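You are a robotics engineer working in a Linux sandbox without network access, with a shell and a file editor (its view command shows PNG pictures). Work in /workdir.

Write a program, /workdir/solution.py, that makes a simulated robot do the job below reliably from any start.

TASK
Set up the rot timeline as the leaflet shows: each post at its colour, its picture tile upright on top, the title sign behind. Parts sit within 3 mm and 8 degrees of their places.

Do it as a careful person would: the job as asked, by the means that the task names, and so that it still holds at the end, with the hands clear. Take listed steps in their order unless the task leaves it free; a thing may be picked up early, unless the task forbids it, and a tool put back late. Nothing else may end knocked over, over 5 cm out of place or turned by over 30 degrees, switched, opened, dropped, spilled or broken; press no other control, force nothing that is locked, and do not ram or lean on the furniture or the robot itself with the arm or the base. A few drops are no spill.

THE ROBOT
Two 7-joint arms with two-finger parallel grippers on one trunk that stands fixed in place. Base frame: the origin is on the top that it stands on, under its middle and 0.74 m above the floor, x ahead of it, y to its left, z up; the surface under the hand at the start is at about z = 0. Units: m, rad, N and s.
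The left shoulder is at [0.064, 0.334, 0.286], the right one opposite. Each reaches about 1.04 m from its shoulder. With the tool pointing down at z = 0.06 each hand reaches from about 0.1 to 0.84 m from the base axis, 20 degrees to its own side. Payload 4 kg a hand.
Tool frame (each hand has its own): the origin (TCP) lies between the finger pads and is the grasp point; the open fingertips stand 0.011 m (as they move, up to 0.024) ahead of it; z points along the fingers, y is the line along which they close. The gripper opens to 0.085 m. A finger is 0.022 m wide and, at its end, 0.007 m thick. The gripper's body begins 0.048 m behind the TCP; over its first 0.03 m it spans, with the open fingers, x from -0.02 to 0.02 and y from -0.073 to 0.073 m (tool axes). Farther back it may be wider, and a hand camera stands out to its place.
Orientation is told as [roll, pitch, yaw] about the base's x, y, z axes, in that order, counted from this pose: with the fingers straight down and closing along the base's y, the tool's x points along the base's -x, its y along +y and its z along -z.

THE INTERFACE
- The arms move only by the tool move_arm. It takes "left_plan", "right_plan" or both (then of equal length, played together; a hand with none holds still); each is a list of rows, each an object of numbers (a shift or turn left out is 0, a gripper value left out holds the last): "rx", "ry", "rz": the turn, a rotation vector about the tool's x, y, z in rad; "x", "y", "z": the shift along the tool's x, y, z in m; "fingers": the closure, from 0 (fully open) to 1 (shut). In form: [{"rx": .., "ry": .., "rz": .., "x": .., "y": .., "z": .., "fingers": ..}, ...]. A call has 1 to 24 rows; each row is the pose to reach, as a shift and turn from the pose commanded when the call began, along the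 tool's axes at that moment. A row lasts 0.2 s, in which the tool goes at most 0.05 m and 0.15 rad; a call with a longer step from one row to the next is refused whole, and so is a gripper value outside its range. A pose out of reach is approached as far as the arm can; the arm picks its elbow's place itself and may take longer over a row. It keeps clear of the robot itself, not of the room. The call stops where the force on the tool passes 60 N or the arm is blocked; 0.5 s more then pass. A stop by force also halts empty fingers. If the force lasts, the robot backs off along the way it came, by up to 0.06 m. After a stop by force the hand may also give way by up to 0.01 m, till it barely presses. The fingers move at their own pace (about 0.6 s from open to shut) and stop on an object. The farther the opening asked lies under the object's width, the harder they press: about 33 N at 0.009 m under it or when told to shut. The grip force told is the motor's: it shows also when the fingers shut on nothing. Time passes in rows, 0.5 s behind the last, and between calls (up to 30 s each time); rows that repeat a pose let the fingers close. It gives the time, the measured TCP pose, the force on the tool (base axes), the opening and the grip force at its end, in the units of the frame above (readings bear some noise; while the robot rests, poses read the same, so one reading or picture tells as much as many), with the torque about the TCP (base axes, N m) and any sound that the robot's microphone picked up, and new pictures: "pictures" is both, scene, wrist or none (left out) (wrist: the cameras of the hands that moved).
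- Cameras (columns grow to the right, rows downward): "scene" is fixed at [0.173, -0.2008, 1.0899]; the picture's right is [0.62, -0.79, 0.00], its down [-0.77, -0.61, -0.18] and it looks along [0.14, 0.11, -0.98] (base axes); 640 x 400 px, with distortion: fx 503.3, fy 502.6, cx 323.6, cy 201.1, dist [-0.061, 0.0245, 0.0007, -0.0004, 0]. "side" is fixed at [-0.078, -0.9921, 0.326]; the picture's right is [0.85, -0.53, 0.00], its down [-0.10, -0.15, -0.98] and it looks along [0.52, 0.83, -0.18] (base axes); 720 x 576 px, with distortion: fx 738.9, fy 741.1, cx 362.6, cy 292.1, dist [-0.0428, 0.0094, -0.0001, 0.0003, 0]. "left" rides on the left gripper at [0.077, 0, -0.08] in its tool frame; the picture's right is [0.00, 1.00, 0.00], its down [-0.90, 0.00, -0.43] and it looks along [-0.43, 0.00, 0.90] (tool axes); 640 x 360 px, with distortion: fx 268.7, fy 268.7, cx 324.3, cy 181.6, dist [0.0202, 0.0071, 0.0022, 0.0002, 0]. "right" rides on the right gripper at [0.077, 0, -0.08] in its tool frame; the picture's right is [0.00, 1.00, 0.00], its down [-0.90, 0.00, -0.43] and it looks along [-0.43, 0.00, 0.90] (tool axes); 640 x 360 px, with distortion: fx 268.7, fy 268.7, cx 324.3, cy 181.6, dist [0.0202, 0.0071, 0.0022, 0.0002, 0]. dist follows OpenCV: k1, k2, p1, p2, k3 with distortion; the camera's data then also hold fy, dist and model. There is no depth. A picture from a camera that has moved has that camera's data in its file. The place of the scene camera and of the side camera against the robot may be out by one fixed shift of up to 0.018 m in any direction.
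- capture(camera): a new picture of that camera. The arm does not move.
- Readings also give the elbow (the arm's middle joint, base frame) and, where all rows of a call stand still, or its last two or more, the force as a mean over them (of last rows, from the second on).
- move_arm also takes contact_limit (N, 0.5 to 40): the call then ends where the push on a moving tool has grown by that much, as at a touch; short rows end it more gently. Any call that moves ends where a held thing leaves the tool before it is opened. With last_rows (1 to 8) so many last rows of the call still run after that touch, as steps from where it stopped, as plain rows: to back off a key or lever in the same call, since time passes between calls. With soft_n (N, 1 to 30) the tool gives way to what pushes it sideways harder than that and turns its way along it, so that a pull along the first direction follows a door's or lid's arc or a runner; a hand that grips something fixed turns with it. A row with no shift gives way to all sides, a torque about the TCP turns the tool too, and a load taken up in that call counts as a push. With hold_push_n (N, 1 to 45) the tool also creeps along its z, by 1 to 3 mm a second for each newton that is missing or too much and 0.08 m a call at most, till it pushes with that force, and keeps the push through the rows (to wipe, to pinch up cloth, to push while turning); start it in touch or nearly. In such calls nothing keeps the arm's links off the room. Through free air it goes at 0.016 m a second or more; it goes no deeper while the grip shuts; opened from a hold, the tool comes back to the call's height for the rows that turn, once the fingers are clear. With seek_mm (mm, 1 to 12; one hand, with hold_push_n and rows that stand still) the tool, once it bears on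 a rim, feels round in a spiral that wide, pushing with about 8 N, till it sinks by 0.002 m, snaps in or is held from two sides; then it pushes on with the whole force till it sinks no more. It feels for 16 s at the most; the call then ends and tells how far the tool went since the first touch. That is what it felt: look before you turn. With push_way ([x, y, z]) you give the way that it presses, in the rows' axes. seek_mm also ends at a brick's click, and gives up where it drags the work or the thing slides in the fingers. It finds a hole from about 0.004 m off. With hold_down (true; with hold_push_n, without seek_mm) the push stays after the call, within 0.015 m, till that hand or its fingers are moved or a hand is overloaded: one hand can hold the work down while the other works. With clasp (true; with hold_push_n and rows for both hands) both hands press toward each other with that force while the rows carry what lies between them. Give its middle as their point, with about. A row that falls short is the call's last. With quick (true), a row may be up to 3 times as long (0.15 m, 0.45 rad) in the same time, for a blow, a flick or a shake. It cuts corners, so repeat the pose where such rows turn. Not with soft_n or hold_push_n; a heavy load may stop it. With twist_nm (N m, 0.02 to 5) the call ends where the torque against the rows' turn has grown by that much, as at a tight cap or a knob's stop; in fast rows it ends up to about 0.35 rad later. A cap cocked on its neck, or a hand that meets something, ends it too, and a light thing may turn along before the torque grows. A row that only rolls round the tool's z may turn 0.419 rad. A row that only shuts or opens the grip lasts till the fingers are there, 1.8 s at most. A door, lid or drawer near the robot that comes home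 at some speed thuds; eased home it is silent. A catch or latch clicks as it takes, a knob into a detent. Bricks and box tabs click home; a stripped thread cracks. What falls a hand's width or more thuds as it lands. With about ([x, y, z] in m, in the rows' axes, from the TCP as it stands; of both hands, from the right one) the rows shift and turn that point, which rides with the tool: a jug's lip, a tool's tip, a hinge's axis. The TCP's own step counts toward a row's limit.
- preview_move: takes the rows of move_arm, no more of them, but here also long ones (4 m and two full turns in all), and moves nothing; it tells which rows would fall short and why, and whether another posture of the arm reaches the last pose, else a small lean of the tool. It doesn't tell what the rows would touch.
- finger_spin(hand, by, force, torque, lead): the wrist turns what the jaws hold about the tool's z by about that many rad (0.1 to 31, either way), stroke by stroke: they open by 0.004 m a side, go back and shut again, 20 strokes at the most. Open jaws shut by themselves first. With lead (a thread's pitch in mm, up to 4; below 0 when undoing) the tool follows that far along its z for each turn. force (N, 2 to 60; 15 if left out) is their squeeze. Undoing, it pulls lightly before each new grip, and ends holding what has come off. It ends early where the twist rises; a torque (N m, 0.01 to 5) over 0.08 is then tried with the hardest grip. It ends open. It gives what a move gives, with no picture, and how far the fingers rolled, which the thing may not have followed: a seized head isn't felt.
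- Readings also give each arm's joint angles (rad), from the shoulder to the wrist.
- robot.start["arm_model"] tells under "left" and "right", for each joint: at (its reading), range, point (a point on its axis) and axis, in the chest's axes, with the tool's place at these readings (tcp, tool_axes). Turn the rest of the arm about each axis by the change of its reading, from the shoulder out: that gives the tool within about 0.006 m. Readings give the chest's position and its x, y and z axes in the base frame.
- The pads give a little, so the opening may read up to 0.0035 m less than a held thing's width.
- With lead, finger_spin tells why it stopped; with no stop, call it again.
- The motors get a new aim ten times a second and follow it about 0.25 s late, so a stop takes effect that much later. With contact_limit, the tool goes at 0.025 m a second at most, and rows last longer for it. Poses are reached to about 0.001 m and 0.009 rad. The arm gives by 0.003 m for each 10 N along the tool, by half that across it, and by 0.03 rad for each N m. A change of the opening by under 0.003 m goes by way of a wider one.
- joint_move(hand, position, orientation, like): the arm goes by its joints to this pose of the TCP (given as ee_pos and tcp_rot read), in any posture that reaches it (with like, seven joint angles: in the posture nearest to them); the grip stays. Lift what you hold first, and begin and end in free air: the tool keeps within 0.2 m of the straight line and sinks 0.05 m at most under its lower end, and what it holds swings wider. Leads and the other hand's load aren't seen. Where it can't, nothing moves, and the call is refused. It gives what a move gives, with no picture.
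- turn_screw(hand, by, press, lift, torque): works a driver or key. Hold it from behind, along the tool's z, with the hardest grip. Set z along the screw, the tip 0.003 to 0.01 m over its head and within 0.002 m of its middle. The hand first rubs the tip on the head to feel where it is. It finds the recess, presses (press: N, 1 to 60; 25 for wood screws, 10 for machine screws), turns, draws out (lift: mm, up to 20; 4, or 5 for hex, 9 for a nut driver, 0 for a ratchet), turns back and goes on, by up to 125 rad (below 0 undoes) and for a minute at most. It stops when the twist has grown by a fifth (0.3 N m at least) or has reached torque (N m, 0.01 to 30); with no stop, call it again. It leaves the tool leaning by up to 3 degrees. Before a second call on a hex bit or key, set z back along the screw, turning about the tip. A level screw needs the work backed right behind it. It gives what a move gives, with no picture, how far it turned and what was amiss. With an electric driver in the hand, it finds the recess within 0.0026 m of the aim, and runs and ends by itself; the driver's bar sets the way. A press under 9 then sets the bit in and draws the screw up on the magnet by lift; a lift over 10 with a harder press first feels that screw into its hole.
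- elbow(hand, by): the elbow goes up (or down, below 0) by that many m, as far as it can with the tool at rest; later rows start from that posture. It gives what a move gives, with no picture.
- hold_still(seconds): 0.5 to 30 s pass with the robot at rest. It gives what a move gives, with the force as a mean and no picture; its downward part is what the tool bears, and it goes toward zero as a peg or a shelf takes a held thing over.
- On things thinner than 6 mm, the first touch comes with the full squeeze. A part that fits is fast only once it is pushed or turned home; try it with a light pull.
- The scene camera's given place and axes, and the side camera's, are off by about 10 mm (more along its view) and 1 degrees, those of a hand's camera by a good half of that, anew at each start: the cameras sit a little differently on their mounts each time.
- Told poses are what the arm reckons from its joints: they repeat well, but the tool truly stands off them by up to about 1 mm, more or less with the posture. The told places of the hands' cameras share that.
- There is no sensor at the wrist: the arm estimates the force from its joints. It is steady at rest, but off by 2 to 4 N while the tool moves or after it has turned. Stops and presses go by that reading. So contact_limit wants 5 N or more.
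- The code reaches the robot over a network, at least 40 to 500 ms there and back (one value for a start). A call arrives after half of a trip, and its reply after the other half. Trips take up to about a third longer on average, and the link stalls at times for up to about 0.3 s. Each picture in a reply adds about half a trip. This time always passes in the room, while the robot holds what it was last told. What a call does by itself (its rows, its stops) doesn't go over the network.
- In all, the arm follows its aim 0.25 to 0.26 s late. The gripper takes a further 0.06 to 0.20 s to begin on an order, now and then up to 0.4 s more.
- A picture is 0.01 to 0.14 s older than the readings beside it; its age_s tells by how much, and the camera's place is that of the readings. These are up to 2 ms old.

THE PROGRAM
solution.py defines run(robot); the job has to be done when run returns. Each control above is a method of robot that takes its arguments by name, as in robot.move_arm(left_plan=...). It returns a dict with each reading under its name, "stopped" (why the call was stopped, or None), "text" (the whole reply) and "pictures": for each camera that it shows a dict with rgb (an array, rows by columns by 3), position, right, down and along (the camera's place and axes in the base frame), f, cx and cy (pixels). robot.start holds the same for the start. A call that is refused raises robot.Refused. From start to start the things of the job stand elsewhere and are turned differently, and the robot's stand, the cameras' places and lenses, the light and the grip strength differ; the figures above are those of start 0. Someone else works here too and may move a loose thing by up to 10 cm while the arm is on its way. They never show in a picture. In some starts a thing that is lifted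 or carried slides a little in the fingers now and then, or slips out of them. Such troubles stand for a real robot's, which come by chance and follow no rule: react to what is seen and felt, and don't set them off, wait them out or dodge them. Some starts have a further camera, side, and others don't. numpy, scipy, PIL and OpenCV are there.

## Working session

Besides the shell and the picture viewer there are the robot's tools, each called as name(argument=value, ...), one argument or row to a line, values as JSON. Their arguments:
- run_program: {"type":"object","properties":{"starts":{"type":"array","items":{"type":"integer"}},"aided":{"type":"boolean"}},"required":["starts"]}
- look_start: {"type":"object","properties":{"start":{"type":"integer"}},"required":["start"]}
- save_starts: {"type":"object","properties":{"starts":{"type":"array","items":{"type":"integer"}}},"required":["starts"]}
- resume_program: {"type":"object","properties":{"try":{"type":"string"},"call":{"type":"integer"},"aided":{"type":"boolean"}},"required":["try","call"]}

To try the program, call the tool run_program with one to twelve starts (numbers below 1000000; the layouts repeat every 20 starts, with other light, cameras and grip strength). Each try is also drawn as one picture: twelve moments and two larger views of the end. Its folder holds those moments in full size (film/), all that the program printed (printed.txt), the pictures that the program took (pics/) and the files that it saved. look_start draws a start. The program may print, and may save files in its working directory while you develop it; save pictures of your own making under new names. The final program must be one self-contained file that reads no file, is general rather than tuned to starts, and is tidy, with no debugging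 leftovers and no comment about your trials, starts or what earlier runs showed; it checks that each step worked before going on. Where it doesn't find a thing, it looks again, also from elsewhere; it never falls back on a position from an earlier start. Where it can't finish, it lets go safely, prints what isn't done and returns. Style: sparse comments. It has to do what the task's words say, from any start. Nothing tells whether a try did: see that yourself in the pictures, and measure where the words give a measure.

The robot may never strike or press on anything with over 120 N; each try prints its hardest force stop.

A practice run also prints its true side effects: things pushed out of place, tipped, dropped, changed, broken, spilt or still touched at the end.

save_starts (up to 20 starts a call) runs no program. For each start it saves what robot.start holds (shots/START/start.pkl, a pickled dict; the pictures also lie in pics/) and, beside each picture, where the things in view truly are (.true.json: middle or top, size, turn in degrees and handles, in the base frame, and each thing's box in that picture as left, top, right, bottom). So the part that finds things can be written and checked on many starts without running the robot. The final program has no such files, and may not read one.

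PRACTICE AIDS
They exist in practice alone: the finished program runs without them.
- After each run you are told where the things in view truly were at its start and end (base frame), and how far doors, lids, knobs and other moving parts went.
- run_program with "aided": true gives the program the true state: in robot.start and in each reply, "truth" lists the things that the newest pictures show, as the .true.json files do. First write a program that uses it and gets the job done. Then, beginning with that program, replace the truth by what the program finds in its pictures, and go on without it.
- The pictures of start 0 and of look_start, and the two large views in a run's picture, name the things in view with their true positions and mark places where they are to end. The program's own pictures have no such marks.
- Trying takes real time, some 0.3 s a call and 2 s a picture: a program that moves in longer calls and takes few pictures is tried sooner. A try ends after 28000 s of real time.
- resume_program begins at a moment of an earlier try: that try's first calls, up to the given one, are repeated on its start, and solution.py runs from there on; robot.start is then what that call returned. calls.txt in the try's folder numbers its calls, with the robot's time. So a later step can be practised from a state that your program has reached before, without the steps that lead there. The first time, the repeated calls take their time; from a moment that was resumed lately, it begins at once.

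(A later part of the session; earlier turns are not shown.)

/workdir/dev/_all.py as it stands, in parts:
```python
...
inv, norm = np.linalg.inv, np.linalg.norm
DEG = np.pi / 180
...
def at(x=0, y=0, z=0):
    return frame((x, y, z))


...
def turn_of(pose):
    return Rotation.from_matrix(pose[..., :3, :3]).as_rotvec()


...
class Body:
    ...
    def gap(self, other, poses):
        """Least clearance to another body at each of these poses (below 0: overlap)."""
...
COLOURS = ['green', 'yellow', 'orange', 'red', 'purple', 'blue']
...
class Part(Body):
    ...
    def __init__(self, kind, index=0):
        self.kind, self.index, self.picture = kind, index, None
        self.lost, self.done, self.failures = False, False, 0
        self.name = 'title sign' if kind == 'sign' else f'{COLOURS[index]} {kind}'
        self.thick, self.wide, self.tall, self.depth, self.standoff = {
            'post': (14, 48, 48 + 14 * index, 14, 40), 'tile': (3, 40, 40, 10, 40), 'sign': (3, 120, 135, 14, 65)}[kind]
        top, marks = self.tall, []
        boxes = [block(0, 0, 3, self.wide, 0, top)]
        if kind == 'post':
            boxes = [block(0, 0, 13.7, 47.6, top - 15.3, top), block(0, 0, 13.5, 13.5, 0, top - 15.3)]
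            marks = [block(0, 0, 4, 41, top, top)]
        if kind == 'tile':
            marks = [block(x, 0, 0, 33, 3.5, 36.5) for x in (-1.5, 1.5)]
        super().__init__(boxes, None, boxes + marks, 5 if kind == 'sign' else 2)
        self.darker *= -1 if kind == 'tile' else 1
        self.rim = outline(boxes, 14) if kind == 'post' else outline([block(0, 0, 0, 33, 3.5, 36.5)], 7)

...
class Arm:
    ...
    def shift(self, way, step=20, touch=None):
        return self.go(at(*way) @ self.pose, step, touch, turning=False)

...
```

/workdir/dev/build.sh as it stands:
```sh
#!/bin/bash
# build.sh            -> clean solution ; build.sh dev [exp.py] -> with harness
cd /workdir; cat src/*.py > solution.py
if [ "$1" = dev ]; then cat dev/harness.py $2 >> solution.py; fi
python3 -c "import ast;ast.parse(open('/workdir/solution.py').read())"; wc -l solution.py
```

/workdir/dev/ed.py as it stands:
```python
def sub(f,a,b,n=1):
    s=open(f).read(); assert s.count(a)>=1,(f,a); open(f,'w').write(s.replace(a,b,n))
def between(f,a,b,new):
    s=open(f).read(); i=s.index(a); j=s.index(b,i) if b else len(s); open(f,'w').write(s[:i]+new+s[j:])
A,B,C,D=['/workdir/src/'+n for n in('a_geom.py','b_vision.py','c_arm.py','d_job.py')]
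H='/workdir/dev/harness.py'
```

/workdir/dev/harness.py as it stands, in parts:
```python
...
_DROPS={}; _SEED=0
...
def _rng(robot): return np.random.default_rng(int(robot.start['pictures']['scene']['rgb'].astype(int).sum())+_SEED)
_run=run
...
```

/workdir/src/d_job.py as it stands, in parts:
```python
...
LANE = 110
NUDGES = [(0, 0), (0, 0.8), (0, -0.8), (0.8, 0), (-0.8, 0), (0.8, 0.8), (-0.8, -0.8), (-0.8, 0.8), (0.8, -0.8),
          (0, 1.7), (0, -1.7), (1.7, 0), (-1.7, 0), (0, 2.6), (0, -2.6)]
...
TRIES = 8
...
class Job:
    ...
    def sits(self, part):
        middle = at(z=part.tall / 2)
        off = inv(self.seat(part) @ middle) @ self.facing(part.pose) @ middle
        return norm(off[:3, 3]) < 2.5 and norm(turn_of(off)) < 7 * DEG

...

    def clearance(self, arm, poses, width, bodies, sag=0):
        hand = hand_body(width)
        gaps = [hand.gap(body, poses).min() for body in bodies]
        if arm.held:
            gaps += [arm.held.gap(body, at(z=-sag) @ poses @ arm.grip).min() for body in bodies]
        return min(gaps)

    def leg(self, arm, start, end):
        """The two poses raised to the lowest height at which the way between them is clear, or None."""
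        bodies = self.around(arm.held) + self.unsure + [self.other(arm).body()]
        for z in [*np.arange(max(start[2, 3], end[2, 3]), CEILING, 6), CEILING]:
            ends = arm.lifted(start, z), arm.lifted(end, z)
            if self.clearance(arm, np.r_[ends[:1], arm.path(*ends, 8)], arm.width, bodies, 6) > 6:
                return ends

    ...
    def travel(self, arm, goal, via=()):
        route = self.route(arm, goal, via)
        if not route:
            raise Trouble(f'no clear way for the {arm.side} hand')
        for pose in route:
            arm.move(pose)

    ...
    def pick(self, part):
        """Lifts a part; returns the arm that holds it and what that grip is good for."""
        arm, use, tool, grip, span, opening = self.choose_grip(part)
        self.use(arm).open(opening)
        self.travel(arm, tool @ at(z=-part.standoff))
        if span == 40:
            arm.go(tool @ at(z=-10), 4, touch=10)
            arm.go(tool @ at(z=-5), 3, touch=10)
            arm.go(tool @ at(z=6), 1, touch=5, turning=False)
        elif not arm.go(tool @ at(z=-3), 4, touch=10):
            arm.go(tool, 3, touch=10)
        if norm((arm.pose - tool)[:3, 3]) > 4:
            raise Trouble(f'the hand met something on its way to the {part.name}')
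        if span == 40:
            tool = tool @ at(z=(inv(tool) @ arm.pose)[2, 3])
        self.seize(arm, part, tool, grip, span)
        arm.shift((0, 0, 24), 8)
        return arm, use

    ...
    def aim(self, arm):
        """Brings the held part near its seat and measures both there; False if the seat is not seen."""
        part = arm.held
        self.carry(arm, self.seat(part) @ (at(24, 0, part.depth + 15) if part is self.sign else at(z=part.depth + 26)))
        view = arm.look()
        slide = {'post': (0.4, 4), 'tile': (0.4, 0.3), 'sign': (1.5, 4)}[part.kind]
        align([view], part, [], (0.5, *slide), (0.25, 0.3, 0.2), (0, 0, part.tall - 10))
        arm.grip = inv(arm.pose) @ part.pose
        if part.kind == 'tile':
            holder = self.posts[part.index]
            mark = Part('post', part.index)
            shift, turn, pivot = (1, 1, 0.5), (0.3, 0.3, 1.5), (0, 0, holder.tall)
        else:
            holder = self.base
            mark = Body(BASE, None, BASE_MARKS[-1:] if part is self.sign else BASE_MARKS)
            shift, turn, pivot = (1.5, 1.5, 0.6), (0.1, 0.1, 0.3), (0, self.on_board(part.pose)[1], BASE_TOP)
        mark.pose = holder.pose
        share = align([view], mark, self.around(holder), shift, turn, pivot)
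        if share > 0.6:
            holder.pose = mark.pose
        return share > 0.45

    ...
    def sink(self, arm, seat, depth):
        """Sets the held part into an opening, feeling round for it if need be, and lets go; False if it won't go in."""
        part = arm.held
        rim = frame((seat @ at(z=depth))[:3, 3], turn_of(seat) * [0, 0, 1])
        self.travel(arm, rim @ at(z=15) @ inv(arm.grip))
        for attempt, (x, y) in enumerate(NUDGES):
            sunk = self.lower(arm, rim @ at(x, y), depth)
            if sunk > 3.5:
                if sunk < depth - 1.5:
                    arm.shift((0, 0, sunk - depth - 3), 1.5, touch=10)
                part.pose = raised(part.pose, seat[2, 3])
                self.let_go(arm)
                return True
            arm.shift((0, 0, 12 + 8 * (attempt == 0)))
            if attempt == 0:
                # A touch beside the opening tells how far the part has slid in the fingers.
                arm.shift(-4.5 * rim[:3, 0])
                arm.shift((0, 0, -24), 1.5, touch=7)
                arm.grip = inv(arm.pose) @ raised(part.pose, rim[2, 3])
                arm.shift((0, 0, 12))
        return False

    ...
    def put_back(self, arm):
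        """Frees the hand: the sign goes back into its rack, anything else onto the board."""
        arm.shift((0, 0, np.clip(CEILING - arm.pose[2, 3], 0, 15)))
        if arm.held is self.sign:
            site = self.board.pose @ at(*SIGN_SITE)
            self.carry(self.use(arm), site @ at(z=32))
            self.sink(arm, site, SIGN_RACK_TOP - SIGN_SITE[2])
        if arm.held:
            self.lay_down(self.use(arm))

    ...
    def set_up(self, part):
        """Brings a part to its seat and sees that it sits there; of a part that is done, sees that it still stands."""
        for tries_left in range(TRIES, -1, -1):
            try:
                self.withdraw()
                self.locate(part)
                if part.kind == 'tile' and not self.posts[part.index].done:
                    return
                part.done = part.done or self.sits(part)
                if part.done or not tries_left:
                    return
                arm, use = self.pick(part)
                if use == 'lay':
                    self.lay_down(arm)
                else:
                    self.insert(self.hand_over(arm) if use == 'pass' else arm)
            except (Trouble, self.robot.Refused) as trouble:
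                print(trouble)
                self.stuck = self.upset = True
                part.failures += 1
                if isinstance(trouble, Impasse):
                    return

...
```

```bash
cd /workdir && cp -r src /tmp/src_013 && cd dev && python3 - <<'EOF'
from ed import *
sub(A,"""        self.thick, self.wide, self.tall, self.depth, self.standoff = {
            'post': (14, 48, 48 + 14 * index, 14, 40), 'tile': (3, 40, 40, 10, 40), 'sign': (3, 120, 135, 14, 65)}[kind]
""","""        self.thick, self.wide, self.tall, self.depth = {
            'post': (14, 48, 48 + 14 * index, 14), 'tile': (3, 40, 40, 10), 'sign': (3, 120, 135, 14)}[kind]
        # How far a hand draws back to be free of it, and how far it can slide in the fingers and still be held.
        self.standoff, self.slack = (65, 28) if kind == 'sign' else (40, 6)
""")
sub(D,"def clearance(self, arm, poses, width, bodies, sag=0):","def clearance(self, arm, poses, width, bodies, sagging=False):")
sub(D,"""            gaps += [arm.held.gap(body, at(z=-sag) @ poses @ arm.grip).min() for body in bodies]
""","""            poses = np.concatenate([at(z=-sag) @ np.reshape(poses, (-1, 4, 4)) for sag in {0, sagging * arm.held.slack}])
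            gaps += [arm.held.gap(body, poses @ arm.grip).min() for body in bodies]
""")
sub(D,"arm.width, bodies, 6) > 6","arm.width, bodies, True) > 6")
sub(D,"arm.shift((0, 0, 24), 8)","arm.shift((0, 0, 18 + part.slack), 8)")
sub(D,"self.travel(arm, rim @ at(z=15) @ inv(arm.grip))","self.travel(arm, rim @ at(z=9 + part.slack) @ inv(arm.grip))")
sub(D,"            if sunk > 3.5:\n","            if sunk > (9 if part is self.sign and attempt == 0 else 3.5):\n")
sub(D,"arm.shift(-4.5 * rim[:3, 0])","arm.shift(-(4.5 if part.kind == 'tile' else 8) * rim[:3, 0])")
sub(D,"site @ at(z=32))","site @ at(z=55))")
sub(D,"'sign': (1.5, 4)}","'sign': (1.5, 8)}")
sub(D,"NUDGES = [(0, 0), (0, 0.8)","NUDGES = [(0, 0), (0, 0), (0, 0.8)")
sub(D,"norm(off[:3, 3]) < 2.5 and norm(turn_of(off)) < 7 * DEG","norm(off[:3, 3]) < (2.2 if part is self.sign else 2.5) and norm(turn_of(off)) < 7 * DEG")
sub(D,"if part.done or not tries_left:","if part.done or not tries_left or part.failures > 2 * TRIES:")
EOF
grep -n "sag" ../src/d_job.py; cat > exp_drop.py <<'EOF'
def experiment(robot):
    g=_rng(robot)
    for i in g.permutation(6)[:2]: _DROPS[COLOURS[i]+' post']=[round(g.uniform(40,450))]
    for i in g.permutation(6)[:3]: _DROPS[COLOURS[i]+' tile']=[round(g.uniform(40,600))]
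    print('drops',_DROPS)
    _run(robot)
EOF
time python3 fake.py 3 2>&1 | tail -5
```

```text
99:    def clearance(self, arm, poses, width, bodies, sagging=False):
103:            poses = np.concatenate([at(z=-sag) @ np.reshape(poses, (-1, 4, 4)) for sag in {0, sagging * arm.held.slack}])
the timeline is set up
cpu 72 calls 405 time 351
seed 3 [ 290. -110.] bad [] hits []
real	1m3.832s
user	1m9.972s
sys	0m2.360s
```

```bash
cd /workdir/dev && python3 - <<'EOF'
from ed import *
sub(D,"""            poses = np.concatenate([at(z=-sag) @ np.reshape(poses, (-1, 4, 4)) for sag in {0, sagging * arm.held.slack}])
            gaps += [arm.held.gap(body, poses @ arm.grip).min() for body in bodies]
""","""            poses = at(z=-sagging * arm.held.slack) @ poses @ arm.grip
            gaps += [arm.held.gap(body, poses).min() for body in bodies]
""")
EOF
cd .. && dev/build.sh dev
```

```text
1345 solution.py
```

run_program(
  starts=[24,30,18,41,43,45,47,51],
  aided=true,
)

```text
start 24: the program ran to its end; ended at 1086 s after 712 calls; force stops 0; side effects: none; picture: runs/014_start24/film.png
truly, at the start (base frame, m): green post middle [0.335, 0.285, 0.035], turned -90.0 degrees; apple core tile middle [0.415, -0.305, 0.034], turned -90.0 degrees; yellow post middle [0.335, 0.225, 0.042], turned -90.0 degrees; carton tile middle [0.335, -0.245, 0.034], turned -90.0 degrees; orange post middle [0.335, 0.345, 0.049], turned -90.0 degrees; shirt tile middle [0.415, -0.365, 0.034], turned -90.0 degrees; red post middle [0.415, 0.225, 0.056], turned -90.0 degrees; tin can tile middle [0.335, -0.305, 0.034], turned -90.0 degrees; purple post middle [0.415, 0.345, 0.063], turned -90.0 degrees; bottle tile middle [0.415, -0.245, 0.034], turned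 -90.0 degrees; blue post middle [0.415, 0.285, 0.07], turned -90.0 degrees; cracked cup tile middle [0.335, -0.365, 0.034], turned -90.0 degrees; title sign middle [0.487, -0.305, 0.08], turned -90.0 degrees; timeline leaflet middle [0.629, -0.051, 0.133], turned -90.0 degrees; timeline board middle [0.36, -0.01, 0.014], turned -90.0 degrees; timeline base middle [0.29, -0.01, 0.019], turned -90.0 degrees
truly, at the end (base frame, m): green post middle [0.29, 0.13, 0.04], turned -89.0 degrees; apple core tile middle [0.29, 0.13, 0.074], turned -89.0 degrees; yellow post middle [0.29, 0.074, 0.047], turned -90.0 degrees; carton tile middle [0.291, 0.075, 0.088], turned -90.0 degrees; orange post middle [0.29, 0.018, 0.054], turned -90.0 degrees; shirt tile middle [0.291, 0.017, 0.102], turned -90.0 degrees; red post middle [0.29, -0.038, 0.061], turned -90.0 degrees; tin can tile middle [0.289, -0.037, 0.116], turned -90.0 degrees; purple post middle [0.29, -0.094, 0.068], turned -90.0 degrees; bottle tile middle [0.29, -0.093, 0.13], turned -90.0 degrees; blue post middle [0.29, -0.149, 0.075], turned -90.0 degrees; cracked cup tile middle [0.29, -0.149, 0.144], turned -90.0 degrees; title sign middle [0.323, 0.095, 0.084], turned -90.0 degrees; orange t-shirt middle [0.304, 0.557, 0.03], its own corners (two of the hem, then the upper outer ends) [[0.336, 0.568, 0.009], [0.31, 0.575, 0.001], [0.246, 0.643, 0.001], [0.331, 0.457, 0.002]], the middle of its top edge [0.26, 0.54, 0.002], 22% lying open; red napkin middle [0.334, -0.55, 0.012], its own corners [[0.365, -0.577, 0.001], [0.321, -0.624, 0.021], [0.282, -0.586, 0.012], [0.409, -0.47, 0.001]], 33% lying open
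the red post slipped out
the orange tile slipped out
no clear way for the right hand
no clear way for the right hand
no clear way for the right hand
no clear way for the right hand
no clear way for the right hand
no clear way for the right hand
no clear way for the right hand
the timeline is set up
cpu 88 calls 712 time 1085.8

start 30: the program ran to its end; ended at 801 s after 557 calls; force stops 0; side effects: none; picture: runs/014_start30/film.png
truly, at the start (base frame, m): green post middle [0.335, 0.335, 0.035], turned -90.0 degrees; apple core tile middle [0.415, -0.255, 0.034], turned -90.0 degrees; yellow post middle [0.335, 0.275, 0.042], turned -90.0 degrees; carton tile middle [0.335, -0.195, 0.034], turned -90.0 degrees; orange post middle [0.335, 0.395, 0.049], turned -90.0 degrees; shirt tile middle [0.415, -0.315, 0.034], turned -90.0 degrees; red post middle [0.415, 0.275, 0.056], turned -90.0 degrees; tin can tile middle [0.335, -0.255, 0.034], turned -90.0 degrees; purple post middle [0.415, 0.395, 0.063], turned -90.0 degrees; bottle tile middle [0.415, -0.195, 0.034], turned -90.0 degrees; blue post middle [0.415, 0.335, 0.07], turned -90.0 degrees; cracked cup tile middle [0.335, -0.315, 0.034], turned -90.0 degrees; title sign middle [0.487, -0.255, 0.08], turned -90.0 degrees; timeline leaflet middle [0.635, 0.013, 0.133], turned -91.0 degrees; timeline board middle [0.36, 0.04, 0.014], turned -90.0 degrees; timeline base middle [0.29, 0.04, 0.019], turned -90.0 degrees
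truly, at the end (base frame, m): green post middle [0.29, 0.18, 0.04], turned -90.0 degrees; apple core tile middle [0.29, 0.181, 0.074], turned -90.0 degrees; yellow post middle [0.29, 0.124, 0.047], turned -90.0 degrees; carton tile middle [0.29, 0.124, 0.088], turned -90.0 degrees; orange post middle [0.29, 0.068, 0.054], turned -91.0 degrees; shirt tile middle [0.289, 0.068, 0.102], turned -91.0 degrees; red post middle [0.29, 0.012, 0.061], turned -89.0 degrees; tin can tile middle [0.29, 0.013, 0.116], turned -89.0 degrees; purple post middle [0.289, -0.044, 0.068], turned -90.0 degrees; bottle tile middle [0.289, -0.044, 0.13], turned -90.0 degrees; blue post middle [0.289, -0.1, 0.075], turned -90.0 degrees; cracked cup tile middle [0.289, -0.1, 0.144], turned -90.0 degrees; title sign middle [0.323, 0.145, 0.084], turned -90.0 degrees; orange t-shirt middle [0.304, 0.607, 0.03], its own corners (two of the hem, then the upper outer ends) [[0.336, 0.618, 0.009], [0.31, 0.625, 0.001], [0.245, 0.693, 0.001], [0.331, 0.507, 0.002]], the middle of its top edge [0.26, 0.59, 0.002], 22% lying open; red napkin middle [0.334, -0.5, 0.012], its own corners [[0.366, -0.526, 0.001], [0.322, -0.574, 0.021], [0.282, -0.536, 0.012], [0.41, -0.419, 0.001]], 33% lying open
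the orange tile slipped out
the timeline is set up
cpu 45 calls 557 time 800.8

start 18: the program ran to its end; ended at 1092 s after 671 calls; force stops 0; side effects: none; picture: runs/014_start18/film.png
truly, at the start (base frame, m): green post middle [0.335, 0.235, 0.035], turned -90.0 degrees; apple core tile middle [0.415, -0.355, 0.034], turned -90.0 degrees; yellow post middle [0.335, 0.175, 0.042], turned -90.0 degrees; carton tile middle [0.335, -0.295, 0.034], turned -90.0 degrees; orange post middle [0.335, 0.295, 0.049], turned -90.0 degrees; shirt tile middle [0.415, -0.415, 0.034], turned -90.0 degrees; red post middle [0.415, 0.175, 0.056], turned -90.0 degrees; tin can tile middle [0.335, -0.355, 0.034], turned -90.0 degrees; purple post middle [0.415, 0.295, 0.063], turned -90.0 degrees; bottle tile middle [0.415, -0.295, 0.034], turned -90.0 degrees; blue post middle [0.415, 0.235, 0.07], turned -90.0 degrees; cracked cup tile middle [0.335, -0.415, 0.034], turned -90.0 degrees; title sign middle [0.487, -0.355, 0.08], turned -90.0 degrees; timeline leaflet middle [0.625, -0.06, 0.133], turned -90.0 degrees; timeline board middle [0.36, -0.06, 0.014], turned -90.0 degrees; timeline base middle [0.29, -0.06, 0.019], turned -90.0 degrees
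truly, at the end (base frame, m): green post middle [0.29, 0.08, 0.04], turned -90.0 degrees; apple core tile middle [0.29, 0.079, 0.074], turned -90.0 degrees; yellow post middle [0.29, 0.024, 0.047], turned -90.0 degrees; carton tile middle [0.29, 0.023, 0.088], turned -90.0 degrees; orange post middle [0.29, -0.032, 0.054], turned -90.0 degrees; shirt tile middle [0.29, -0.032, 0.102], turned -90.0 degrees; red post middle [0.29, -0.089, 0.061], turned -90.0 degrees; tin can tile middle [0.291, -0.088, 0.116], turned -90.0 degrees; purple post middle [0.29, -0.144, 0.068], turned -90.0 degrees; bottle tile middle [0.289, -0.144, 0.13], turned -90.0 degrees; blue post middle [0.289, -0.2, 0.075], turned -90.0 degrees; cracked cup tile middle [0.29, -0.2, 0.144], turned -90.0 degrees; title sign middle [0.321, 0.045, 0.084], turned -90.0 degrees; orange t-shirt middle [0.304, 0.507, 0.03], its own corners (two of the hem, then the upper outer ends) [[0.336, 0.518, 0.009], [0.31, 0.525, 0.001], [0.246, 0.593, 0.001], [0.331, 0.407, 0.002]], the middle of its top edge [0.26, 0.49, 0.002], 22% lying open; red napkin middle [0.334, -0.6, 0.012], its own corners [[0.366, -0.626, 0.001], [0.322, -0.674, 0.021], [0.282, -0.636, 0.012], [0.41, -0.519, 0.001]], 33% lying open
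the blue post does not go in
the timeline is set up
cpu 55 calls 671 time 1092.3

start 41: the program ran to its end; ended at 650 s after 443 calls; force stops 0; side effects: none; picture: runs/014_start41/film.png
truly, at the start (base frame, m): green post middle [0.285, 0.285, 0.035], turned -90.0 degrees; apple core tile middle [0.365, -0.305, 0.034], turned -90.0 degrees; yellow post middle [0.285, 0.225, 0.042], turned -90.0 degrees; carton tile middle [0.285, -0.245, 0.034], turned -90.0 degrees; orange post middle [0.285, 0.345, 0.049], turned -90.0 degrees; shirt tile middle [0.365, -0.365, 0.034], turned -90.0 degrees; red post middle [0.365, 0.225, 0.056], turned -90.0 degrees; tin can tile middle [0.285, -0.305, 0.034], turned -90.0 degrees; purple post middle [0.365, 0.345, 0.063], turned -90.0 degrees; bottle tile middle [0.365, -0.245, 0.034], turned -90.0 degrees; blue post middle [0.365, 0.285, 0.07], turned -90.0 degrees; cracked cup tile middle [0.285, -0.365, 0.034], turned -90.0 degrees; title sign middle [0.437, -0.305, 0.08], turned -90.0 degrees; timeline leaflet middle [0.582, 0.0, 0.133], turned -90.0 degrees; timeline board middle [0.31, -0.01, 0.014], turned -90.0 degrees; timeline base middle [0.24, -0.01, 0.019], turned -90.0 degrees
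truly, at the end (base frame, m): green post middle [0.241, 0.13, 0.04], turned -90.0 degrees; apple core tile middle [0.241, 0.129, 0.074], turned -90.0 degrees; yellow post middle [0.241, 0.074, 0.047], turned -90.0 degrees; carton tile middle [0.241, 0.074, 0.088], turned -90.0 degrees; orange post middle [0.24, 0.018, 0.054], turned -90.0 degrees; shirt tile middle [0.24, 0.018, 0.102], turned -90.0 degrees; red post middle [0.24, -0.038, 0.061], turned -90.0 degrees; tin can tile middle [0.24, -0.038, 0.116], turned -90.0 degrees; purple post middle [0.24, -0.094, 0.068], turned -90.0 degrees; bottle tile middle [0.24, -0.093, 0.13], turned -90.0 degrees; blue post middle [0.24, -0.15, 0.075], turned -90.0 degrees; cracked cup tile middle [0.24, -0.149, 0.144], turned -91.0 degrees; title sign middle [0.273, 0.094, 0.084], turned -90.0 degrees; orange t-shirt middle [0.254, 0.557, 0.03], its own corners (two of the hem, then the upper outer ends) [[0.286, 0.568, 0.009], [0.26, 0.575, 0.001], [0.196, 0.643, 0.001], [0.281, 0.457, 0.002]], the middle of its top edge [0.21, 0.54, 0.002], 22% lying open; red napkin middle [0.284, -0.55, 0.012], its own corners [[0.315, -0.577, 0.001], [0.271, -0.624, 0.021], [0.232, -0.586, 0.012], [0.359, -0.47, 0.001]], 33% lying open
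the timeline is set up
cpu 20 calls 443 time 649.7

start 43: the program ran to its end; ended at 846 s after 535 calls; force stops 0; side effects: none; picture: runs/014_start43/film.png
truly, at the start (base frame, m): green post middle [0.335, 0.385, 0.035], turned -90.0 degrees; apple core tile middle [0.415, -0.205, 0.034], turned -90.0 degrees; yellow post middle [0.335, 0.325, 0.042], turned -90.0 degrees; carton tile middle [0.335, -0.145, 0.034], turned -90.0 degrees; orange post middle [0.335, 0.445, 0.049], turned -90.0 degrees; shirt tile middle [0.415, -0.265, 0.034], turned -90.0 degrees; red post middle [0.415, 0.325, 0.056], turned -90.0 degrees; tin can tile middle [0.335, -0.205, 0.034], turned -90.0 degrees; purple post middle [0.415, 0.445, 0.063], turned -90.0 degrees; bottle tile middle [0.415, -0.145, 0.034], turned -90.0 degrees; blue post middle [0.415, 0.385, 0.07], turned -90.0 degrees; cracked cup tile middle [0.335, -0.265, 0.034], turned -90.0 degrees; title sign middle [0.487, -0.205, 0.08], turned -90.0 degrees; timeline leaflet middle [0.628, 0.074, 0.133], turned -90.0 degrees; timeline board middle [0.36, 0.09, 0.014], turned -90.0 degrees; timeline base middle [0.29, 0.09, 0.019], turned -90.0 degrees
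truly, at the end (base frame, m): green post middle [0.291, 0.23, 0.04], turned -90.0 degrees; apple core tile middle [0.29, 0.23, 0.074], turned -90.0 degrees; yellow post middle [0.29, 0.175, 0.047], turned -90.0 degrees; carton tile middle [0.29, 0.175, 0.088], turned -90.0 degrees; orange post middle [0.29, 0.118, 0.054], turned -90.0 degrees; shirt tile middle [0.29, 0.119, 0.102], turned -90.0 degrees; red post middle [0.29, 0.062, 0.061], turned -90.0 degrees; tin can tile middle [0.29, 0.063, 0.116], turned -90.0 degrees; purple post middle [0.29, 0.006, 0.068], turned -90.0 degrees; bottle tile middle [0.29, 0.006, 0.13], turned -90.0 degrees; blue post middle [0.29, -0.05, 0.075], turned -90.0 degrees; cracked cup tile middle [0.29, -0.049, 0.144], turned -90.0 degrees; title sign middle [0.324, 0.196, 0.084], turned -90.0 degrees; orange t-shirt middle [0.304, 0.657, 0.03], its own corners (two of the hem, then the upper outer ends) [[0.336, 0.668, 0.009], [0.31, 0.675, 0.001], [0.245, 0.743, 0.001], [0.331, 0.557, 0.002]], the middle of its top edge [0.26, 0.64, 0.002], 22% lying open; red napkin middle [0.334, -0.45, 0.012], its own corners [[0.366, -0.476, 0.001], [0.322, -0.524, 0.021], [0.282, -0.486, 0.012], [0.41, -0.369, 0.001]], 33% lying open
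the orange tile slipped out
the timeline is set up
cpu 48 calls 535 time 845.8

start 45: the program ran to its end; ended at 558 s after 424 calls; force stops 0; side effects: none; picture: runs/014_start45/film.png
truly, at the start (base frame, m): green post middle [0.285, 0.235, 0.035], turned -90.0 degrees; apple core tile middle [0.365, -0.355, 0.034], turned -90.0 degrees; yellow post middle [0.285, 0.175, 0.042], turned -90.0 degrees; carton tile middle [0.285, -0.295, 0.034], turned -90.0 degrees; orange post middle [0.285, 0.295, 0.049], turned -90.0 degrees; shirt tile middle [0.365, -0.415, 0.034], turned -90.0 degrees; red post middle [0.365, 0.175, 0.056], turned -90.0 degrees; tin can tile middle [0.285, -0.355, 0.034], turned -90.0 degrees; purple post middle [0.365, 0.295, 0.063], turned -90.0 degrees; bottle tile middle [0.365, -0.295, 0.034], turned -90.0 degrees; blue post middle [0.365, 0.235, 0.07], turned -90.0 degrees; cracked cup tile middle [0.285, -0.415, 0.034], turned -90.0 degrees; title sign middle [0.437, -0.355, 0.08], turned -90.0 degrees; timeline leaflet middle [0.582, -0.122, 0.133], turned -88.0 degrees; timeline board middle [0.31, -0.06, 0.014], turned -90.0 degrees; timeline base middle [0.24, -0.06, 0.019], turned -90.0 degrees
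truly, at the end (base frame, m): green post middle [0.241, 0.08, 0.04], turned -90.0 degrees; apple core tile middle [0.24, 0.081, 0.074], turned -90.0 degrees; yellow post middle [0.24, 0.024, 0.047], turned -90.0 degrees; carton tile middle [0.24, 0.025, 0.088], turned -90.0 degrees; orange post middle [0.24, -0.032, 0.054], turned -90.0 degrees; shirt tile middle [0.24, -0.031, 0.102], turned -90.0 degrees; red post middle [0.24, -0.088, 0.061], turned -90.0 degrees; tin can tile middle [0.24, -0.087, 0.116], turned -90.0 degrees; purple post middle [0.24, -0.144, 0.068], turned -90.0 degrees; bottle tile middle [0.24, -0.143, 0.13], turned -90.0 degrees; blue post middle [0.24, -0.2, 0.075], turned -90.0 degrees; cracked cup tile middle [0.24, -0.199, 0.144], turned -90.0 degrees; title sign middle [0.271, 0.045, 0.084], turned -90.0 degrees; orange t-shirt middle [0.254, 0.507, 0.03], its own corners (two of the hem, then the upper outer ends) [[0.286, 0.518, 0.009], [0.26, 0.525, 0.001], [0.196, 0.593, 0.001], [0.281, 0.407, 0.002]], the middle of its top edge [0.21, 0.49, 0.002], 22% lying open; red napkin middle [0.284, -0.6, 0.012], its own corners [[0.316, -0.626, 0.001], [0.272, -0.674, 0.021], [0.232, -0.636, 0.012], [0.36, -0.519, 0.001]], 33% lying open
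the timeline is set up
cpu 19 calls 424 time 557.6

start 47: the program ran to its end; ended at 676 s after 434 calls; force stops 0; side effects: none; picture: runs/014_start47/film.png
truly, at the start (base frame, m): green post middle [0.335, 0.235, 0.035], turned -90.0 degrees; apple core tile middle [0.415, -0.355, 0.034], turned -90.0 degrees; yellow post middle [0.335, 0.175, 0.042], turned -90.0 degrees; carton tile middle [0.335, -0.295, 0.034], turned -90.0 degrees; orange post middle [0.335, 0.295, 0.049], turned -90.0 degrees; shirt tile middle [0.415, -0.415, 0.034], turned -90.0 degrees; red post middle [0.415, 0.175, 0.056], turned -90.0 degrees; tin can tile middle [0.335, -0.355, 0.034], turned -90.0 degrees; purple post middle [0.415, 0.295, 0.063], turned -90.0 degrees; bottle tile middle [0.415, -0.295, 0.034], turned -90.0 degrees; blue post middle [0.415, 0.235, 0.07], turned -90.0 degrees; cracked cup tile middle [0.335, -0.415, 0.034], turned -90.0 degrees; title sign middle [0.487, -0.355, 0.08], turned -90.0 degrees; timeline leaflet middle [0.632, -0.056, 0.133], turned -90.0 degrees; timeline board middle [0.36, -0.06, 0.014], turned -90.0 degrees; timeline base middle [0.29, -0.06, 0.019], turned -90.0 degrees
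truly, at the end (base frame, m): green post middle [0.291, 0.079, 0.04], turned -90.0 degrees; apple core tile middle [0.291, 0.079, 0.074], turned -90.0 degrees; yellow post middle [0.29, 0.023, 0.047], turned -91.0 degrees; carton tile middle [0.291, 0.024, 0.088], turned -91.0 degrees; orange post middle [0.29, -0.032, 0.054], turned -90.0 degrees; shirt tile middle [0.29, -0.032, 0.102], turned -90.0 degrees; red post middle [0.291, -0.088, 0.061], turned -90.0 degrees; tin can tile middle [0.291, -0.088, 0.116], turned -90.0 degrees; purple post middle [0.29, -0.144, 0.068], turned -90.0 degrees; bottle tile middle [0.29, -0.144, 0.13], turned -90.0 degrees; blue post middle [0.29, -0.2, 0.075], turned -90.0 degrees; cracked cup tile middle [0.29, -0.2, 0.144], turned -90.0 degrees; title sign middle [0.325, 0.044, 0.084], turned -90.0 degrees; orange t-shirt middle [0.304, 0.507, 0.03], its own corners (two of the hem, then the upper outer ends) [[0.336, 0.518, 0.009], [0.31, 0.525, 0.001], [0.246, 0.593, 0.001], [0.331, 0.407, 0.002]], the middle of its top edge [0.26, 0.49, 0.002], 22% lying open; red napkin middle [0.334, -0.6, 0.012], its own corners [[0.366, -0.626, 0.001], [0.322, -0.674, 0.021], [0.282, -0.636, 0.012], [0.41, -0.519, 0.001]], 33% lying open
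the timeline is set up
cpu 20 calls 434 time 676.2

start 51: the program ran to its end; ended at 1953 s after 1118 calls; force stops 0; side effects: none; picture: runs/014_start51/film.png
truly, at the start (base frame, m): green post middle [0.285, 0.185, 0.035], turned -90.0 degrees; apple core tile middle [0.365, -0.405, 0.034], turned -90.0 degrees; yellow post middle [0.285, 0.125, 0.042], turned -90.0 degrees; carton tile middle [0.285, -0.345, 0.034], turned -90.0 degrees; orange post middle [0.285, 0.245, 0.049], turned -90.0 degrees; shirt tile middle [0.365, -0.465, 0.034], turned -90.0 degrees; red post middle [0.365, 0.125, 0.056], turned -90.0 degrees; tin can tile middle [0.285, -0.405, 0.034], turned -90.0 degrees; purple post middle [0.365, 0.245, 0.063], turned -90.0 degrees; bottle tile middle [0.365, -0.345, 0.034], turned -90.0 degrees; blue post middle [0.365, 0.185, 0.07], turned -90.0 degrees; cracked cup tile middle [0.285, -0.465, 0.034], turned -90.0 degrees; title sign middle [0.437, -0.405, 0.08], turned -90.0 degrees; timeline leaflet middle [0.575, -0.099, 0.133], turned -89.0 degrees; red napkin middle [0.284, -0.65, 0.012], its own corners [[0.316, -0.676, 0.001], [0.272, -0.724, 0.021], [0.232, -0.686, 0.012], [0.36, -0.569, 0.001]], 33% lying open; timeline board middle [0.31, -0.11, 0.014], turned -90.0 degrees
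truly, at the end (base frame, m): green post middle [0.24, 0.031, 0.04], turned -90.0 degrees; apple core tile middle [0.24, 0.032, 0.074], turned -90.0 degrees; yellow post middle [0.24, -0.025, 0.047], turned -91.0 degrees; carton tile middle [0.24, -0.026, 0.088], turned -91.0 degrees; orange post middle [0.24, -0.082, 0.054], turned -90.0 degrees; shirt tile middle [0.24, -0.081, 0.102], turned -90.0 degrees; red post middle [0.24, -0.138, 0.061], turned -90.0 degrees; tin can tile middle [0.24, -0.137, 0.116], turned -90.0 degrees; purple post middle [0.24, -0.193, 0.068], turned -90.0 degrees; bottle tile middle [0.24, -0.193, 0.13], turned 90.0 degrees; blue post middle [0.24, -0.249, 0.075], turned -89.0 degrees; cracked cup tile middle [0.24, -0.25, 0.144], turned -89.0 degrees; title sign middle [0.27, -0.004, 0.084], turned -90.0 degrees; red napkin middle [0.284, -0.65, 0.012], its own corners [[0.316, -0.676, 0.001], [0.272, -0.724, 0.021], [0.232, -0.686, 0.012], [0.36, -0.569, 0.001]], 33% lying open; orange t-shirt middle [0.254, 0.457, 0.03], its own corners (two of the hem, then the upper outer ends) [[0.286, 0.468, 0.009], [0.26, 0.475, 0.001], [0.196, 0.543, 0.001], [0.281, 0.357, 0.002]], the middle of its top edge [0.21, 0.44, 0.002], 22% lying open
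the green post slipped out
no grip on the green post is free
it found no way there; nothing moved
it found no way there; nothing moved
the orange tile slipped out
the hand met something on its way to the orange tile
the orange tile slipped out
the grip on the orange tile is not right
no grip on the orange tile is free
the red tile slipped out
the purple tile slipped out
the orange tile slipped out
the timeline is set up
cpu 238 calls 1116 time 1952.8
```

```bash
cd /workdir; for s in 18 24 30 41 43 45 47 51; do echo == $s; grep -E "mount|title sign|sits|sunk" runs/014_start$s/debug.txt | awk '/mount/{print} /== set_up title/{f=1} f' | cut -c1-170; done
```

```text
== 18
[23 60] mount [ 3.82 -2.39  0.63] [-0.44  0.35 -0.36] base [289.87 -59.44] 0.16 rms 0.14
[40 89] mount [  0.21  -0.48 -14.18] [-0.25  0.71 -0.21] base [289.34 -58.99] 0.04 rms 0.12
[629 1019] == set_up title sign 
[629 1019] == sight title sign 
[634 1025]    align title sign q 0.72 [-0.49 -0.55 -0.65] [-0.11 -0.24 -0.1 ] true d=[ 0.08 -0.67  1.15] yaw -90.0 tilt 0
[634 1025] sits False [ 163.83 -399.64   -4.12]
[634 1025] == pick title sign 
[641 1039] == insert right title sign
[648 1050]    align title sign q 0.92 [-0.17 -0.21  0.63] [ 0.03 -0.1   0.15] true d=[ 0.18 -0.54 -0.27] yaw -90.0 tilt 0
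[653 1060] sunk 13.8
[657 1067] == sight title sign 
[662 1073]    align title sign q 0.91 [-0.15  0.06  0.8 ] [-0.07 -1.55 -0.11] true d=[ 0.1  -0.12  0.09] yaw -90.0 tilt 2
[662 1073] sits True [-1.69 -0.41  0.78]
== 24
[24 48] mount [-2.58  1.48 -3.57] [ 0.42 -0.72  0.15] base [290.02 -10.64] -0.13 rms 0.14
[41 74] mount [-5.26  1.28 -7.76] [-0.41  0.05 -0.25] base [288.94 -10.41] 0.05 rms 0.1
[640 972] == set_up title sign 
[640 972] == sight title sign 
[656 1004]    align title sign q 0.91 [-0.23  0.38 -0.2 ] [-0.01  0.09 -0.04] true d=[0.76 0.68 0.7 ] yaw -90.0 tilt 0
[656 1004] sits False [ 164.13 -400.97   -4.22]
[656 1004] == pick title sign 
[663 1016] == insert right title sign
[669 1023]    align title sign q 0.88 [ 0.03 -0.26  0.36] [ 0.15 -0.05  0.17] true d=[-1.04  0.54 -0.46] yaw -90.0 tilt 0
[674 1033] sunk 14.4
[678 1038] == sight title sign 
[683 1043]    align title sign q 0.94 [-0.54  0.41 -0.27] [0.04 2.52 0.18] true d=[-0.11  0.41 -0.48] yaw -90.0 tilt 3
[683 1043] sits False [ 2.67  0.29 -0.34]
[683 1043] == pick title sign 
[690 1055] == insert right title sign
[694 1058]    align title sign q 0.94 [  0.01   0.54 -15.7 ] [-0.2   0.02  0.06] true d=[-0.59  0.37 -1.85] yaw -90.0 tilt 0
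[699 1067] sunk 12.3
[704 1075] == sight title sign 
[709 1079]    align title sign q 0.98 [-0.49  0.18 -0.47] [0.12 0.26 0.05] true d=[-0.27  0.22  0.47] yaw -90.0 tilt 0
[709 1079] sits True [ 0.31  0.04 -0.48]
== 30
[23 42] mount [ 2.34 -3.39  3.5 ] [-0.35  0.56 -0.6 ] base [289.78  40.51] 0.08 rms 0.13
[40 68] mount [-4.83  4.13 -6.94] [-0.32  0.85 -0.65] base [289.29  40.28] 0.08 rms 0.12
[514 734] == set_up title sign 
[514 734] == sight title sign 
[519 738]    align title sign q 0.88 [-0.54 -0.19 -0.22] [ 0.13 -0.05 -0.11] true d=[ 0.41 -0.45  0.72] yaw -90.0 tilt 0
[519 738] sits False [ 164.25 -400.25   -4.34]
[519 738] == pick title sign 
[526 749] == insert right title sign
[532 757]    align title sign q 0.89 [-0.36 -0.46  1.13] [ 0.07  0.18 -0.11] true d=[ 0.62 -0.31 -1.31] yaw -90.0 tilt 0
[537 765] sunk 13.2
[541 771] == sight title sign 
[546 775]    align title sign q 0.94 [-0.1  -0.01  0.09] [-0.25 -0.17  0.14] true d=[ 0.84 -0.24  0.51] yaw -90.0 tilt 0
[546 775] sits True [-0.25 -0.14  0.09]
== 41
[23 47] mount [-4.23  6.52 -5.02] [-0.01  0.09  0.17] base [240.62  -9.89] -0.14 rms 0.13
[40 73] mount [  5.72  -1.35 -11.9 ] [-0.58  0.75 -0.27] base [239.91  -9.66] 0.19 rms 0.24
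[386 558] == set_up title sign 
[386 558] == sight title sign 
[391 564]    align title sign q 0.89 [ 0.29 -0.02  0.45] [-0.15  0.06  0.01] true d=[-0.27  0.22  0.05] yaw -90.0 tilt 0
[391 564] sits False [ 164.14 -400.82   -3.32]
[391 564] == pick title sign 
[398 576] == insert right title sign
[404 585]    align title sign q 0.81 [ 0.11 -1.12 -0.1 ] [ 0.1  -0.37  0.13] true d=[-1.11  0.57 -0.15] yaw -90.0 tilt 0
[409 592] sunk 0.7
[416 604] sunk 1.4
[420 608] sunk 1.0
[424 615] sunk 14.0
[428 621] == sight title sign 
[433 625]    align title sign q 0.92 [-0.1   0.37  0.94] [-0.15  0.11 -0.24] true d=[-1.42 -0.48 -0.31] yaw -90.0 tilt 0
[433 625] sits True [ 0.02 -0.37  0.94]
== 43
[24 52] mount [-1.44 -0.6   1.43] [-0.13 -0.32  0.31] base [289.68  89.08] -0.11 rms 0.07
[41 80] mount [ 0.15  2.41 -5.  ] [0.1  0.04 0.14] base [289.    89.44] 0.09 rms 0.12
[492 769] == set_up title sign 
[492 769] == sight title sign 
[497 776]    align title sign q 0.78 [-0.14  1.24 -0.87] [ 0.27 -0.26 -0.2 ] true d=[1.32 0.35 1.37] yaw -90.0 tilt 0
[497 776] sits False [ 163.62 -400.41   -4.8 ]
[497 776] == pick title sign 
[504 790] == insert right title sign
[510 798]    align title sign q 0.79 [ 0.41 -0.3   0.55] [-0.17  0.07 -0.09] true d=[0.04 1.26 0.53] yaw -90.0 tilt 0
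[515 808] sunk 14.6
[519 814] == sight title sign 
[524 819]    align title sign q 0.96 [-0.35  0.18  0.68] [-0.2   0.57  0.07] true d=[ 0.71  1.24 -0.08] yaw -90.0 tilt 0
[524 819] sits True [0.63 0.4  0.68]
== 45
[23 43] mount [-0.4  -0.43 -8.49] [ 0.32 -0.16  0.43] base [239.35 -59.74] -0.0 rms 0.2
[40 67] mount [-0.42  3.73  3.32] [-0.13 -0.49  0.09] base [239.61 -60.31] -0.08 rms 0.11
[381 494] == set_up title sign 
[381 494] == sight title sign 
[386 498]    align title sign q 0.81 [ 0.25  0.44 -0.34] [ 0.06 -0.13 -0.16] true d=[ 0.54 -0.63  0.84] yaw -90.0 tilt 0
[386 498] sits False [ 164.48 -398.8    -4.68]
[386 498] == pick title sign 
[393 509] == insert right title sign
[399 517]    align title sign q 0.97 [-0.25  0.1   0.3 ] [0.04 0.07 0.07] true d=[ 0.35 -0.61  0.44] yaw -90.0 tilt 0
[404 525] sunk 14.0
[408 530] == sight title sign 
[413 534]    align title sign q 0.86 [ 0.11  0.14 -0.55] [ 0.07 -2.07 -0.02] true d=[ 0.47 -0.28  0.84] yaw -90.0 tilt 2
[413 534] sits True [-2.07 -0.18 -0.59]
== 47
[23 58] mount [1.22 2.12 6.14] [ 0.13 -0.39 -0.02] base [289.29 -60.84] -0.06 rms 0.15
[40 87] mount [-3.69 -1.4  -0.41] [-0.02 -0.33  0.37] base [290.4  -60.73] 0.06 rms 0.11
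[390 600] == set_up title sign 
[390 600] == sight title sign 
[395 605]    align title sign q 0.88 [0.33 0.8  0.52] [-0.28  0.22  0.  ] true d=[ 0.44 -0.07 -0.02] yaw -90.0 tilt 0
[395 605] sits False [ 162.77 -399.55   -3.28]
[395 605] == pick title sign 
[402 618] == insert right title sign
[409 627]    align title sign q 0.87 [0.02 0.22 0.77] [0.12 0.13 0.05] true d=[ 0.53  1.09 -1.68] yaw -90.0 tilt 0
[414 636] sunk 12.6
[418 642] == sight title sign 
[423 647]    align title sign q 0.93 [-0.07 -0.38  0.99] [-0.13  1.21 -0.07] true d=[ 0.77  0.32 -0.34] yaw -90.0 tilt 1
[423 647] sits True [ 1.74 -0.19  0.97]
== 51
[23 57] mount [-0.2  -0.22  1.33] [-0.08  0.49 -0.16] base [ 240.15 -109.14] 0.0 rms 0.11
[40 85] mount [-3.54  0.01  6.15] [ 0.19 -0.64  0.06] base [ 239.47 -108.13] 0.19 rms 0.16
[1072 1881] == set_up title sign 
[1072 1881] == sight title sign 
[1080 1896]    align title sign q 0.90 [-0.63 -0.1   0.27] [ 0.03  0.08 -0.09] true d=[ 0.38 -0.74  0.23] yaw -90.0 tilt 0
[1080 1896] sits False [ 162.42 -402.02   -4.04]
[1080 1896] == pick title sign 
[1087 1908] == insert right title sign
[1093 1916]    align title sign q 0.89 [-0.14 -0.24 -0.92] [0.1  0.07 0.03] true d=[-0.11 -0.71  0.96] yaw -89.0 tilt 0
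[1098 1924] sunk 1.8
[1105 1937] sunk 13.7
[1109 1943] == sight title sign 
[1114 1947]    align title sign q 0.95 [0.11 0.1  0.22] [-0.04 -2.33  0.15] true d=[-0.66 -0.37  0.39] yaw -90.0 tilt 2
[1114 1947] sits True [-2.18  0.03  0.16]
```

```bash
cd /workdir && grep -h RESULT runs/013_*/debug.txt | cut -d' ' -f4- | sort -s -k1,1 | cut -c1-110
```

```text
let_go [ 0.33 -0.41 67.53] 0 seen [ 0.19  0.09 67.62] -0.1
let_go [ 0.66  0.07 67.06] 0 seen [ 0.24  0.04 66.9 ] -0.1
let_go [ 0.3  -0.89 67.07] 0 seen [ 0.21 -0.58 67.63] -0.2
let_go [ 1.95 -1.36 66.92] 2 seen [ 1.9  -0.33 66.92] 1.6
let_go [ 0.03  0.12 68.02] 1 seen [ 1.52  0.52 68.13] 1.1
let_go [ 0.3   0.4  68.13] 1 seen [ 1.75  0.39 67.65] 1.2
let_go [ 0.61  0.14 67.7 ] 1 seen [ 2.02 -0.38 67.8 ] 1.3
let_go [ 0.41  0.26 67.82] 1 seen [ 1.96 -0.41 67.71] 1.0
let_go [ 2.16 -0.62 67.75] 1 seen [ 1.7  -0.47 67.37] 1.2
let_go [ 0.39 -0.48 67.3 ] 0 seen [-0.12  0.02 67.49] -0.0
let_go [ 0.54 -0.45 67.41] 0 seen [ 0.05  0.11 67.27] -0.0
let_go [-1.28 -1.58 67.43] 1 seen [-1.82 -0.58 67.58] -1.3
twice [ 1.55 -0.81 67.3 ] 1 seen [ 1.16 -0.13 67.34] 0.9
twice [ 1.36  0.04 67.18] 1 seen [ 1.44  0.08 67.15] 1.1
twice [-1.6  -0.07 66.98] 2 seen [-2.14  0.09 67.14] -2.4
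twice [ 1.94 -0.45 67.28] 1 seen [ 1.21 -0.11 67.16] 1.2
twice [-3.95  0.5  68.06] 2 seen [-2.58 -0.01 68.2 ] -2.0
twice [-1.22 -0.03 67.88] 0 seen [-0.34  0.12 68.03] -0.1
twice [-1.42  0.49 67.57] 0 seen [-0.22 -0.12 66.82] -0.1
twice [-0.97  0.16 68.01] 0 seen [ 0.25  0.22 67.99] -0.1
twice [-0.68 -0.75 67.27] 0 seen [-0.35 -0.66 67.26] -0.0
twice [-1.56 -1.61 67.4 ] 1 seen [-1.78 -0.72 67.4 ] -1.4
twice [ 1.43 -0.59 67.24] 1 seen [ 1.43 -0.08 66.75] 1.1
twice [ 1.67 -0.51 67.11] 1 seen [ 1.49 -0.49 66.76] 1.2
unload [-0.22 -1.11 67.14] 1 seen [-1.07 -0.61 66.65] -1.1
unload [ 1.59 -0.8  67.1 ] 1 seen [ 1.92 -0.06 67.21] 1.1
unload [ 2.05 -0.87 66.91] 1 seen [ 1.35 -0.24 67.  ] 1.1
unload [-1.19 -0.57 67.14] 1 seen [-1.56 -0.31 66.56] -1.2
unload [-0.32  0.31 67.89] 1 seen [ 1.3   0.19 68.28] 1.1
unload [-1.02  0.15 67.78] 0 seen [-0.3  -0.02 68.36] -0.2
unload [ 0.85  0.13 67.71] 2 seen [ 2.29  0.24 67.59] 2.0
unload [-0.14  0.15 68.04] 1 seen [ 1.07 -0.31 68.5 ] 1.0
unload [ 3.59 -0.77 66.4 ] 3 seen [ 3.2  -0.49 67.41] 2.7
unload [ 2.39 -1.58 66.27] 3 seen [ 2.84 -0.52 67.21] 2.5
unload [ 2.68 -0.48 67.38] 2 seen [ 2.19  0.08 67.65] 1.7
unload [ 1.6  -0.84 67.1 ] 1 seen [ 1.31 -0.17 66.71] 1.1
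wall [ 3.29  0.27 67.38] 2 seen [ 2.31  0.59 67.24] 1.7
wall [ 2.66 -0.14 67.11] 1 seen [ 2.01 -0.08 67.02] 1.4
wall [ 1.37 -1.08 67.14] 1 seen [ 1.22 -0.32 67.29] 0.9
wall [ 2.05 -0.44 67.06] 1 seen [ 1.89 -0.42 66.86] 1.3
wall [ 0.78  0.29 67.94] 1 seen [ 2.23 -0.06 67.61] 1.2
wall [-0.39  0.29 68.22] 1 seen [ 0.94 -0.1  68.37] 1.0
wall [-0.49  0.05 67.73] 0 seen [ 0.55 -0.43 67.78] -0.1
wall [ 1.82  0.2  68.01] 2 seen [ 2.43  0.18 68.12] 2.2
wall [ 3.1  -0.85 67.52] 2 seen [ 2.45 -0.1  67.33] 1.6
wall [ 1.54 -0.74 67.27] 1 seen [ 1.77 -0.47 67.19] 1.2
wall [ 1.32 -0.64 67.4 ] 1 seen [ 1.38 -0.37 67.17] 1.1
wall [ 3.92 -0.74 67.1 ] 2 seen [ 3.46 -0.33 67.11] 1.8
```

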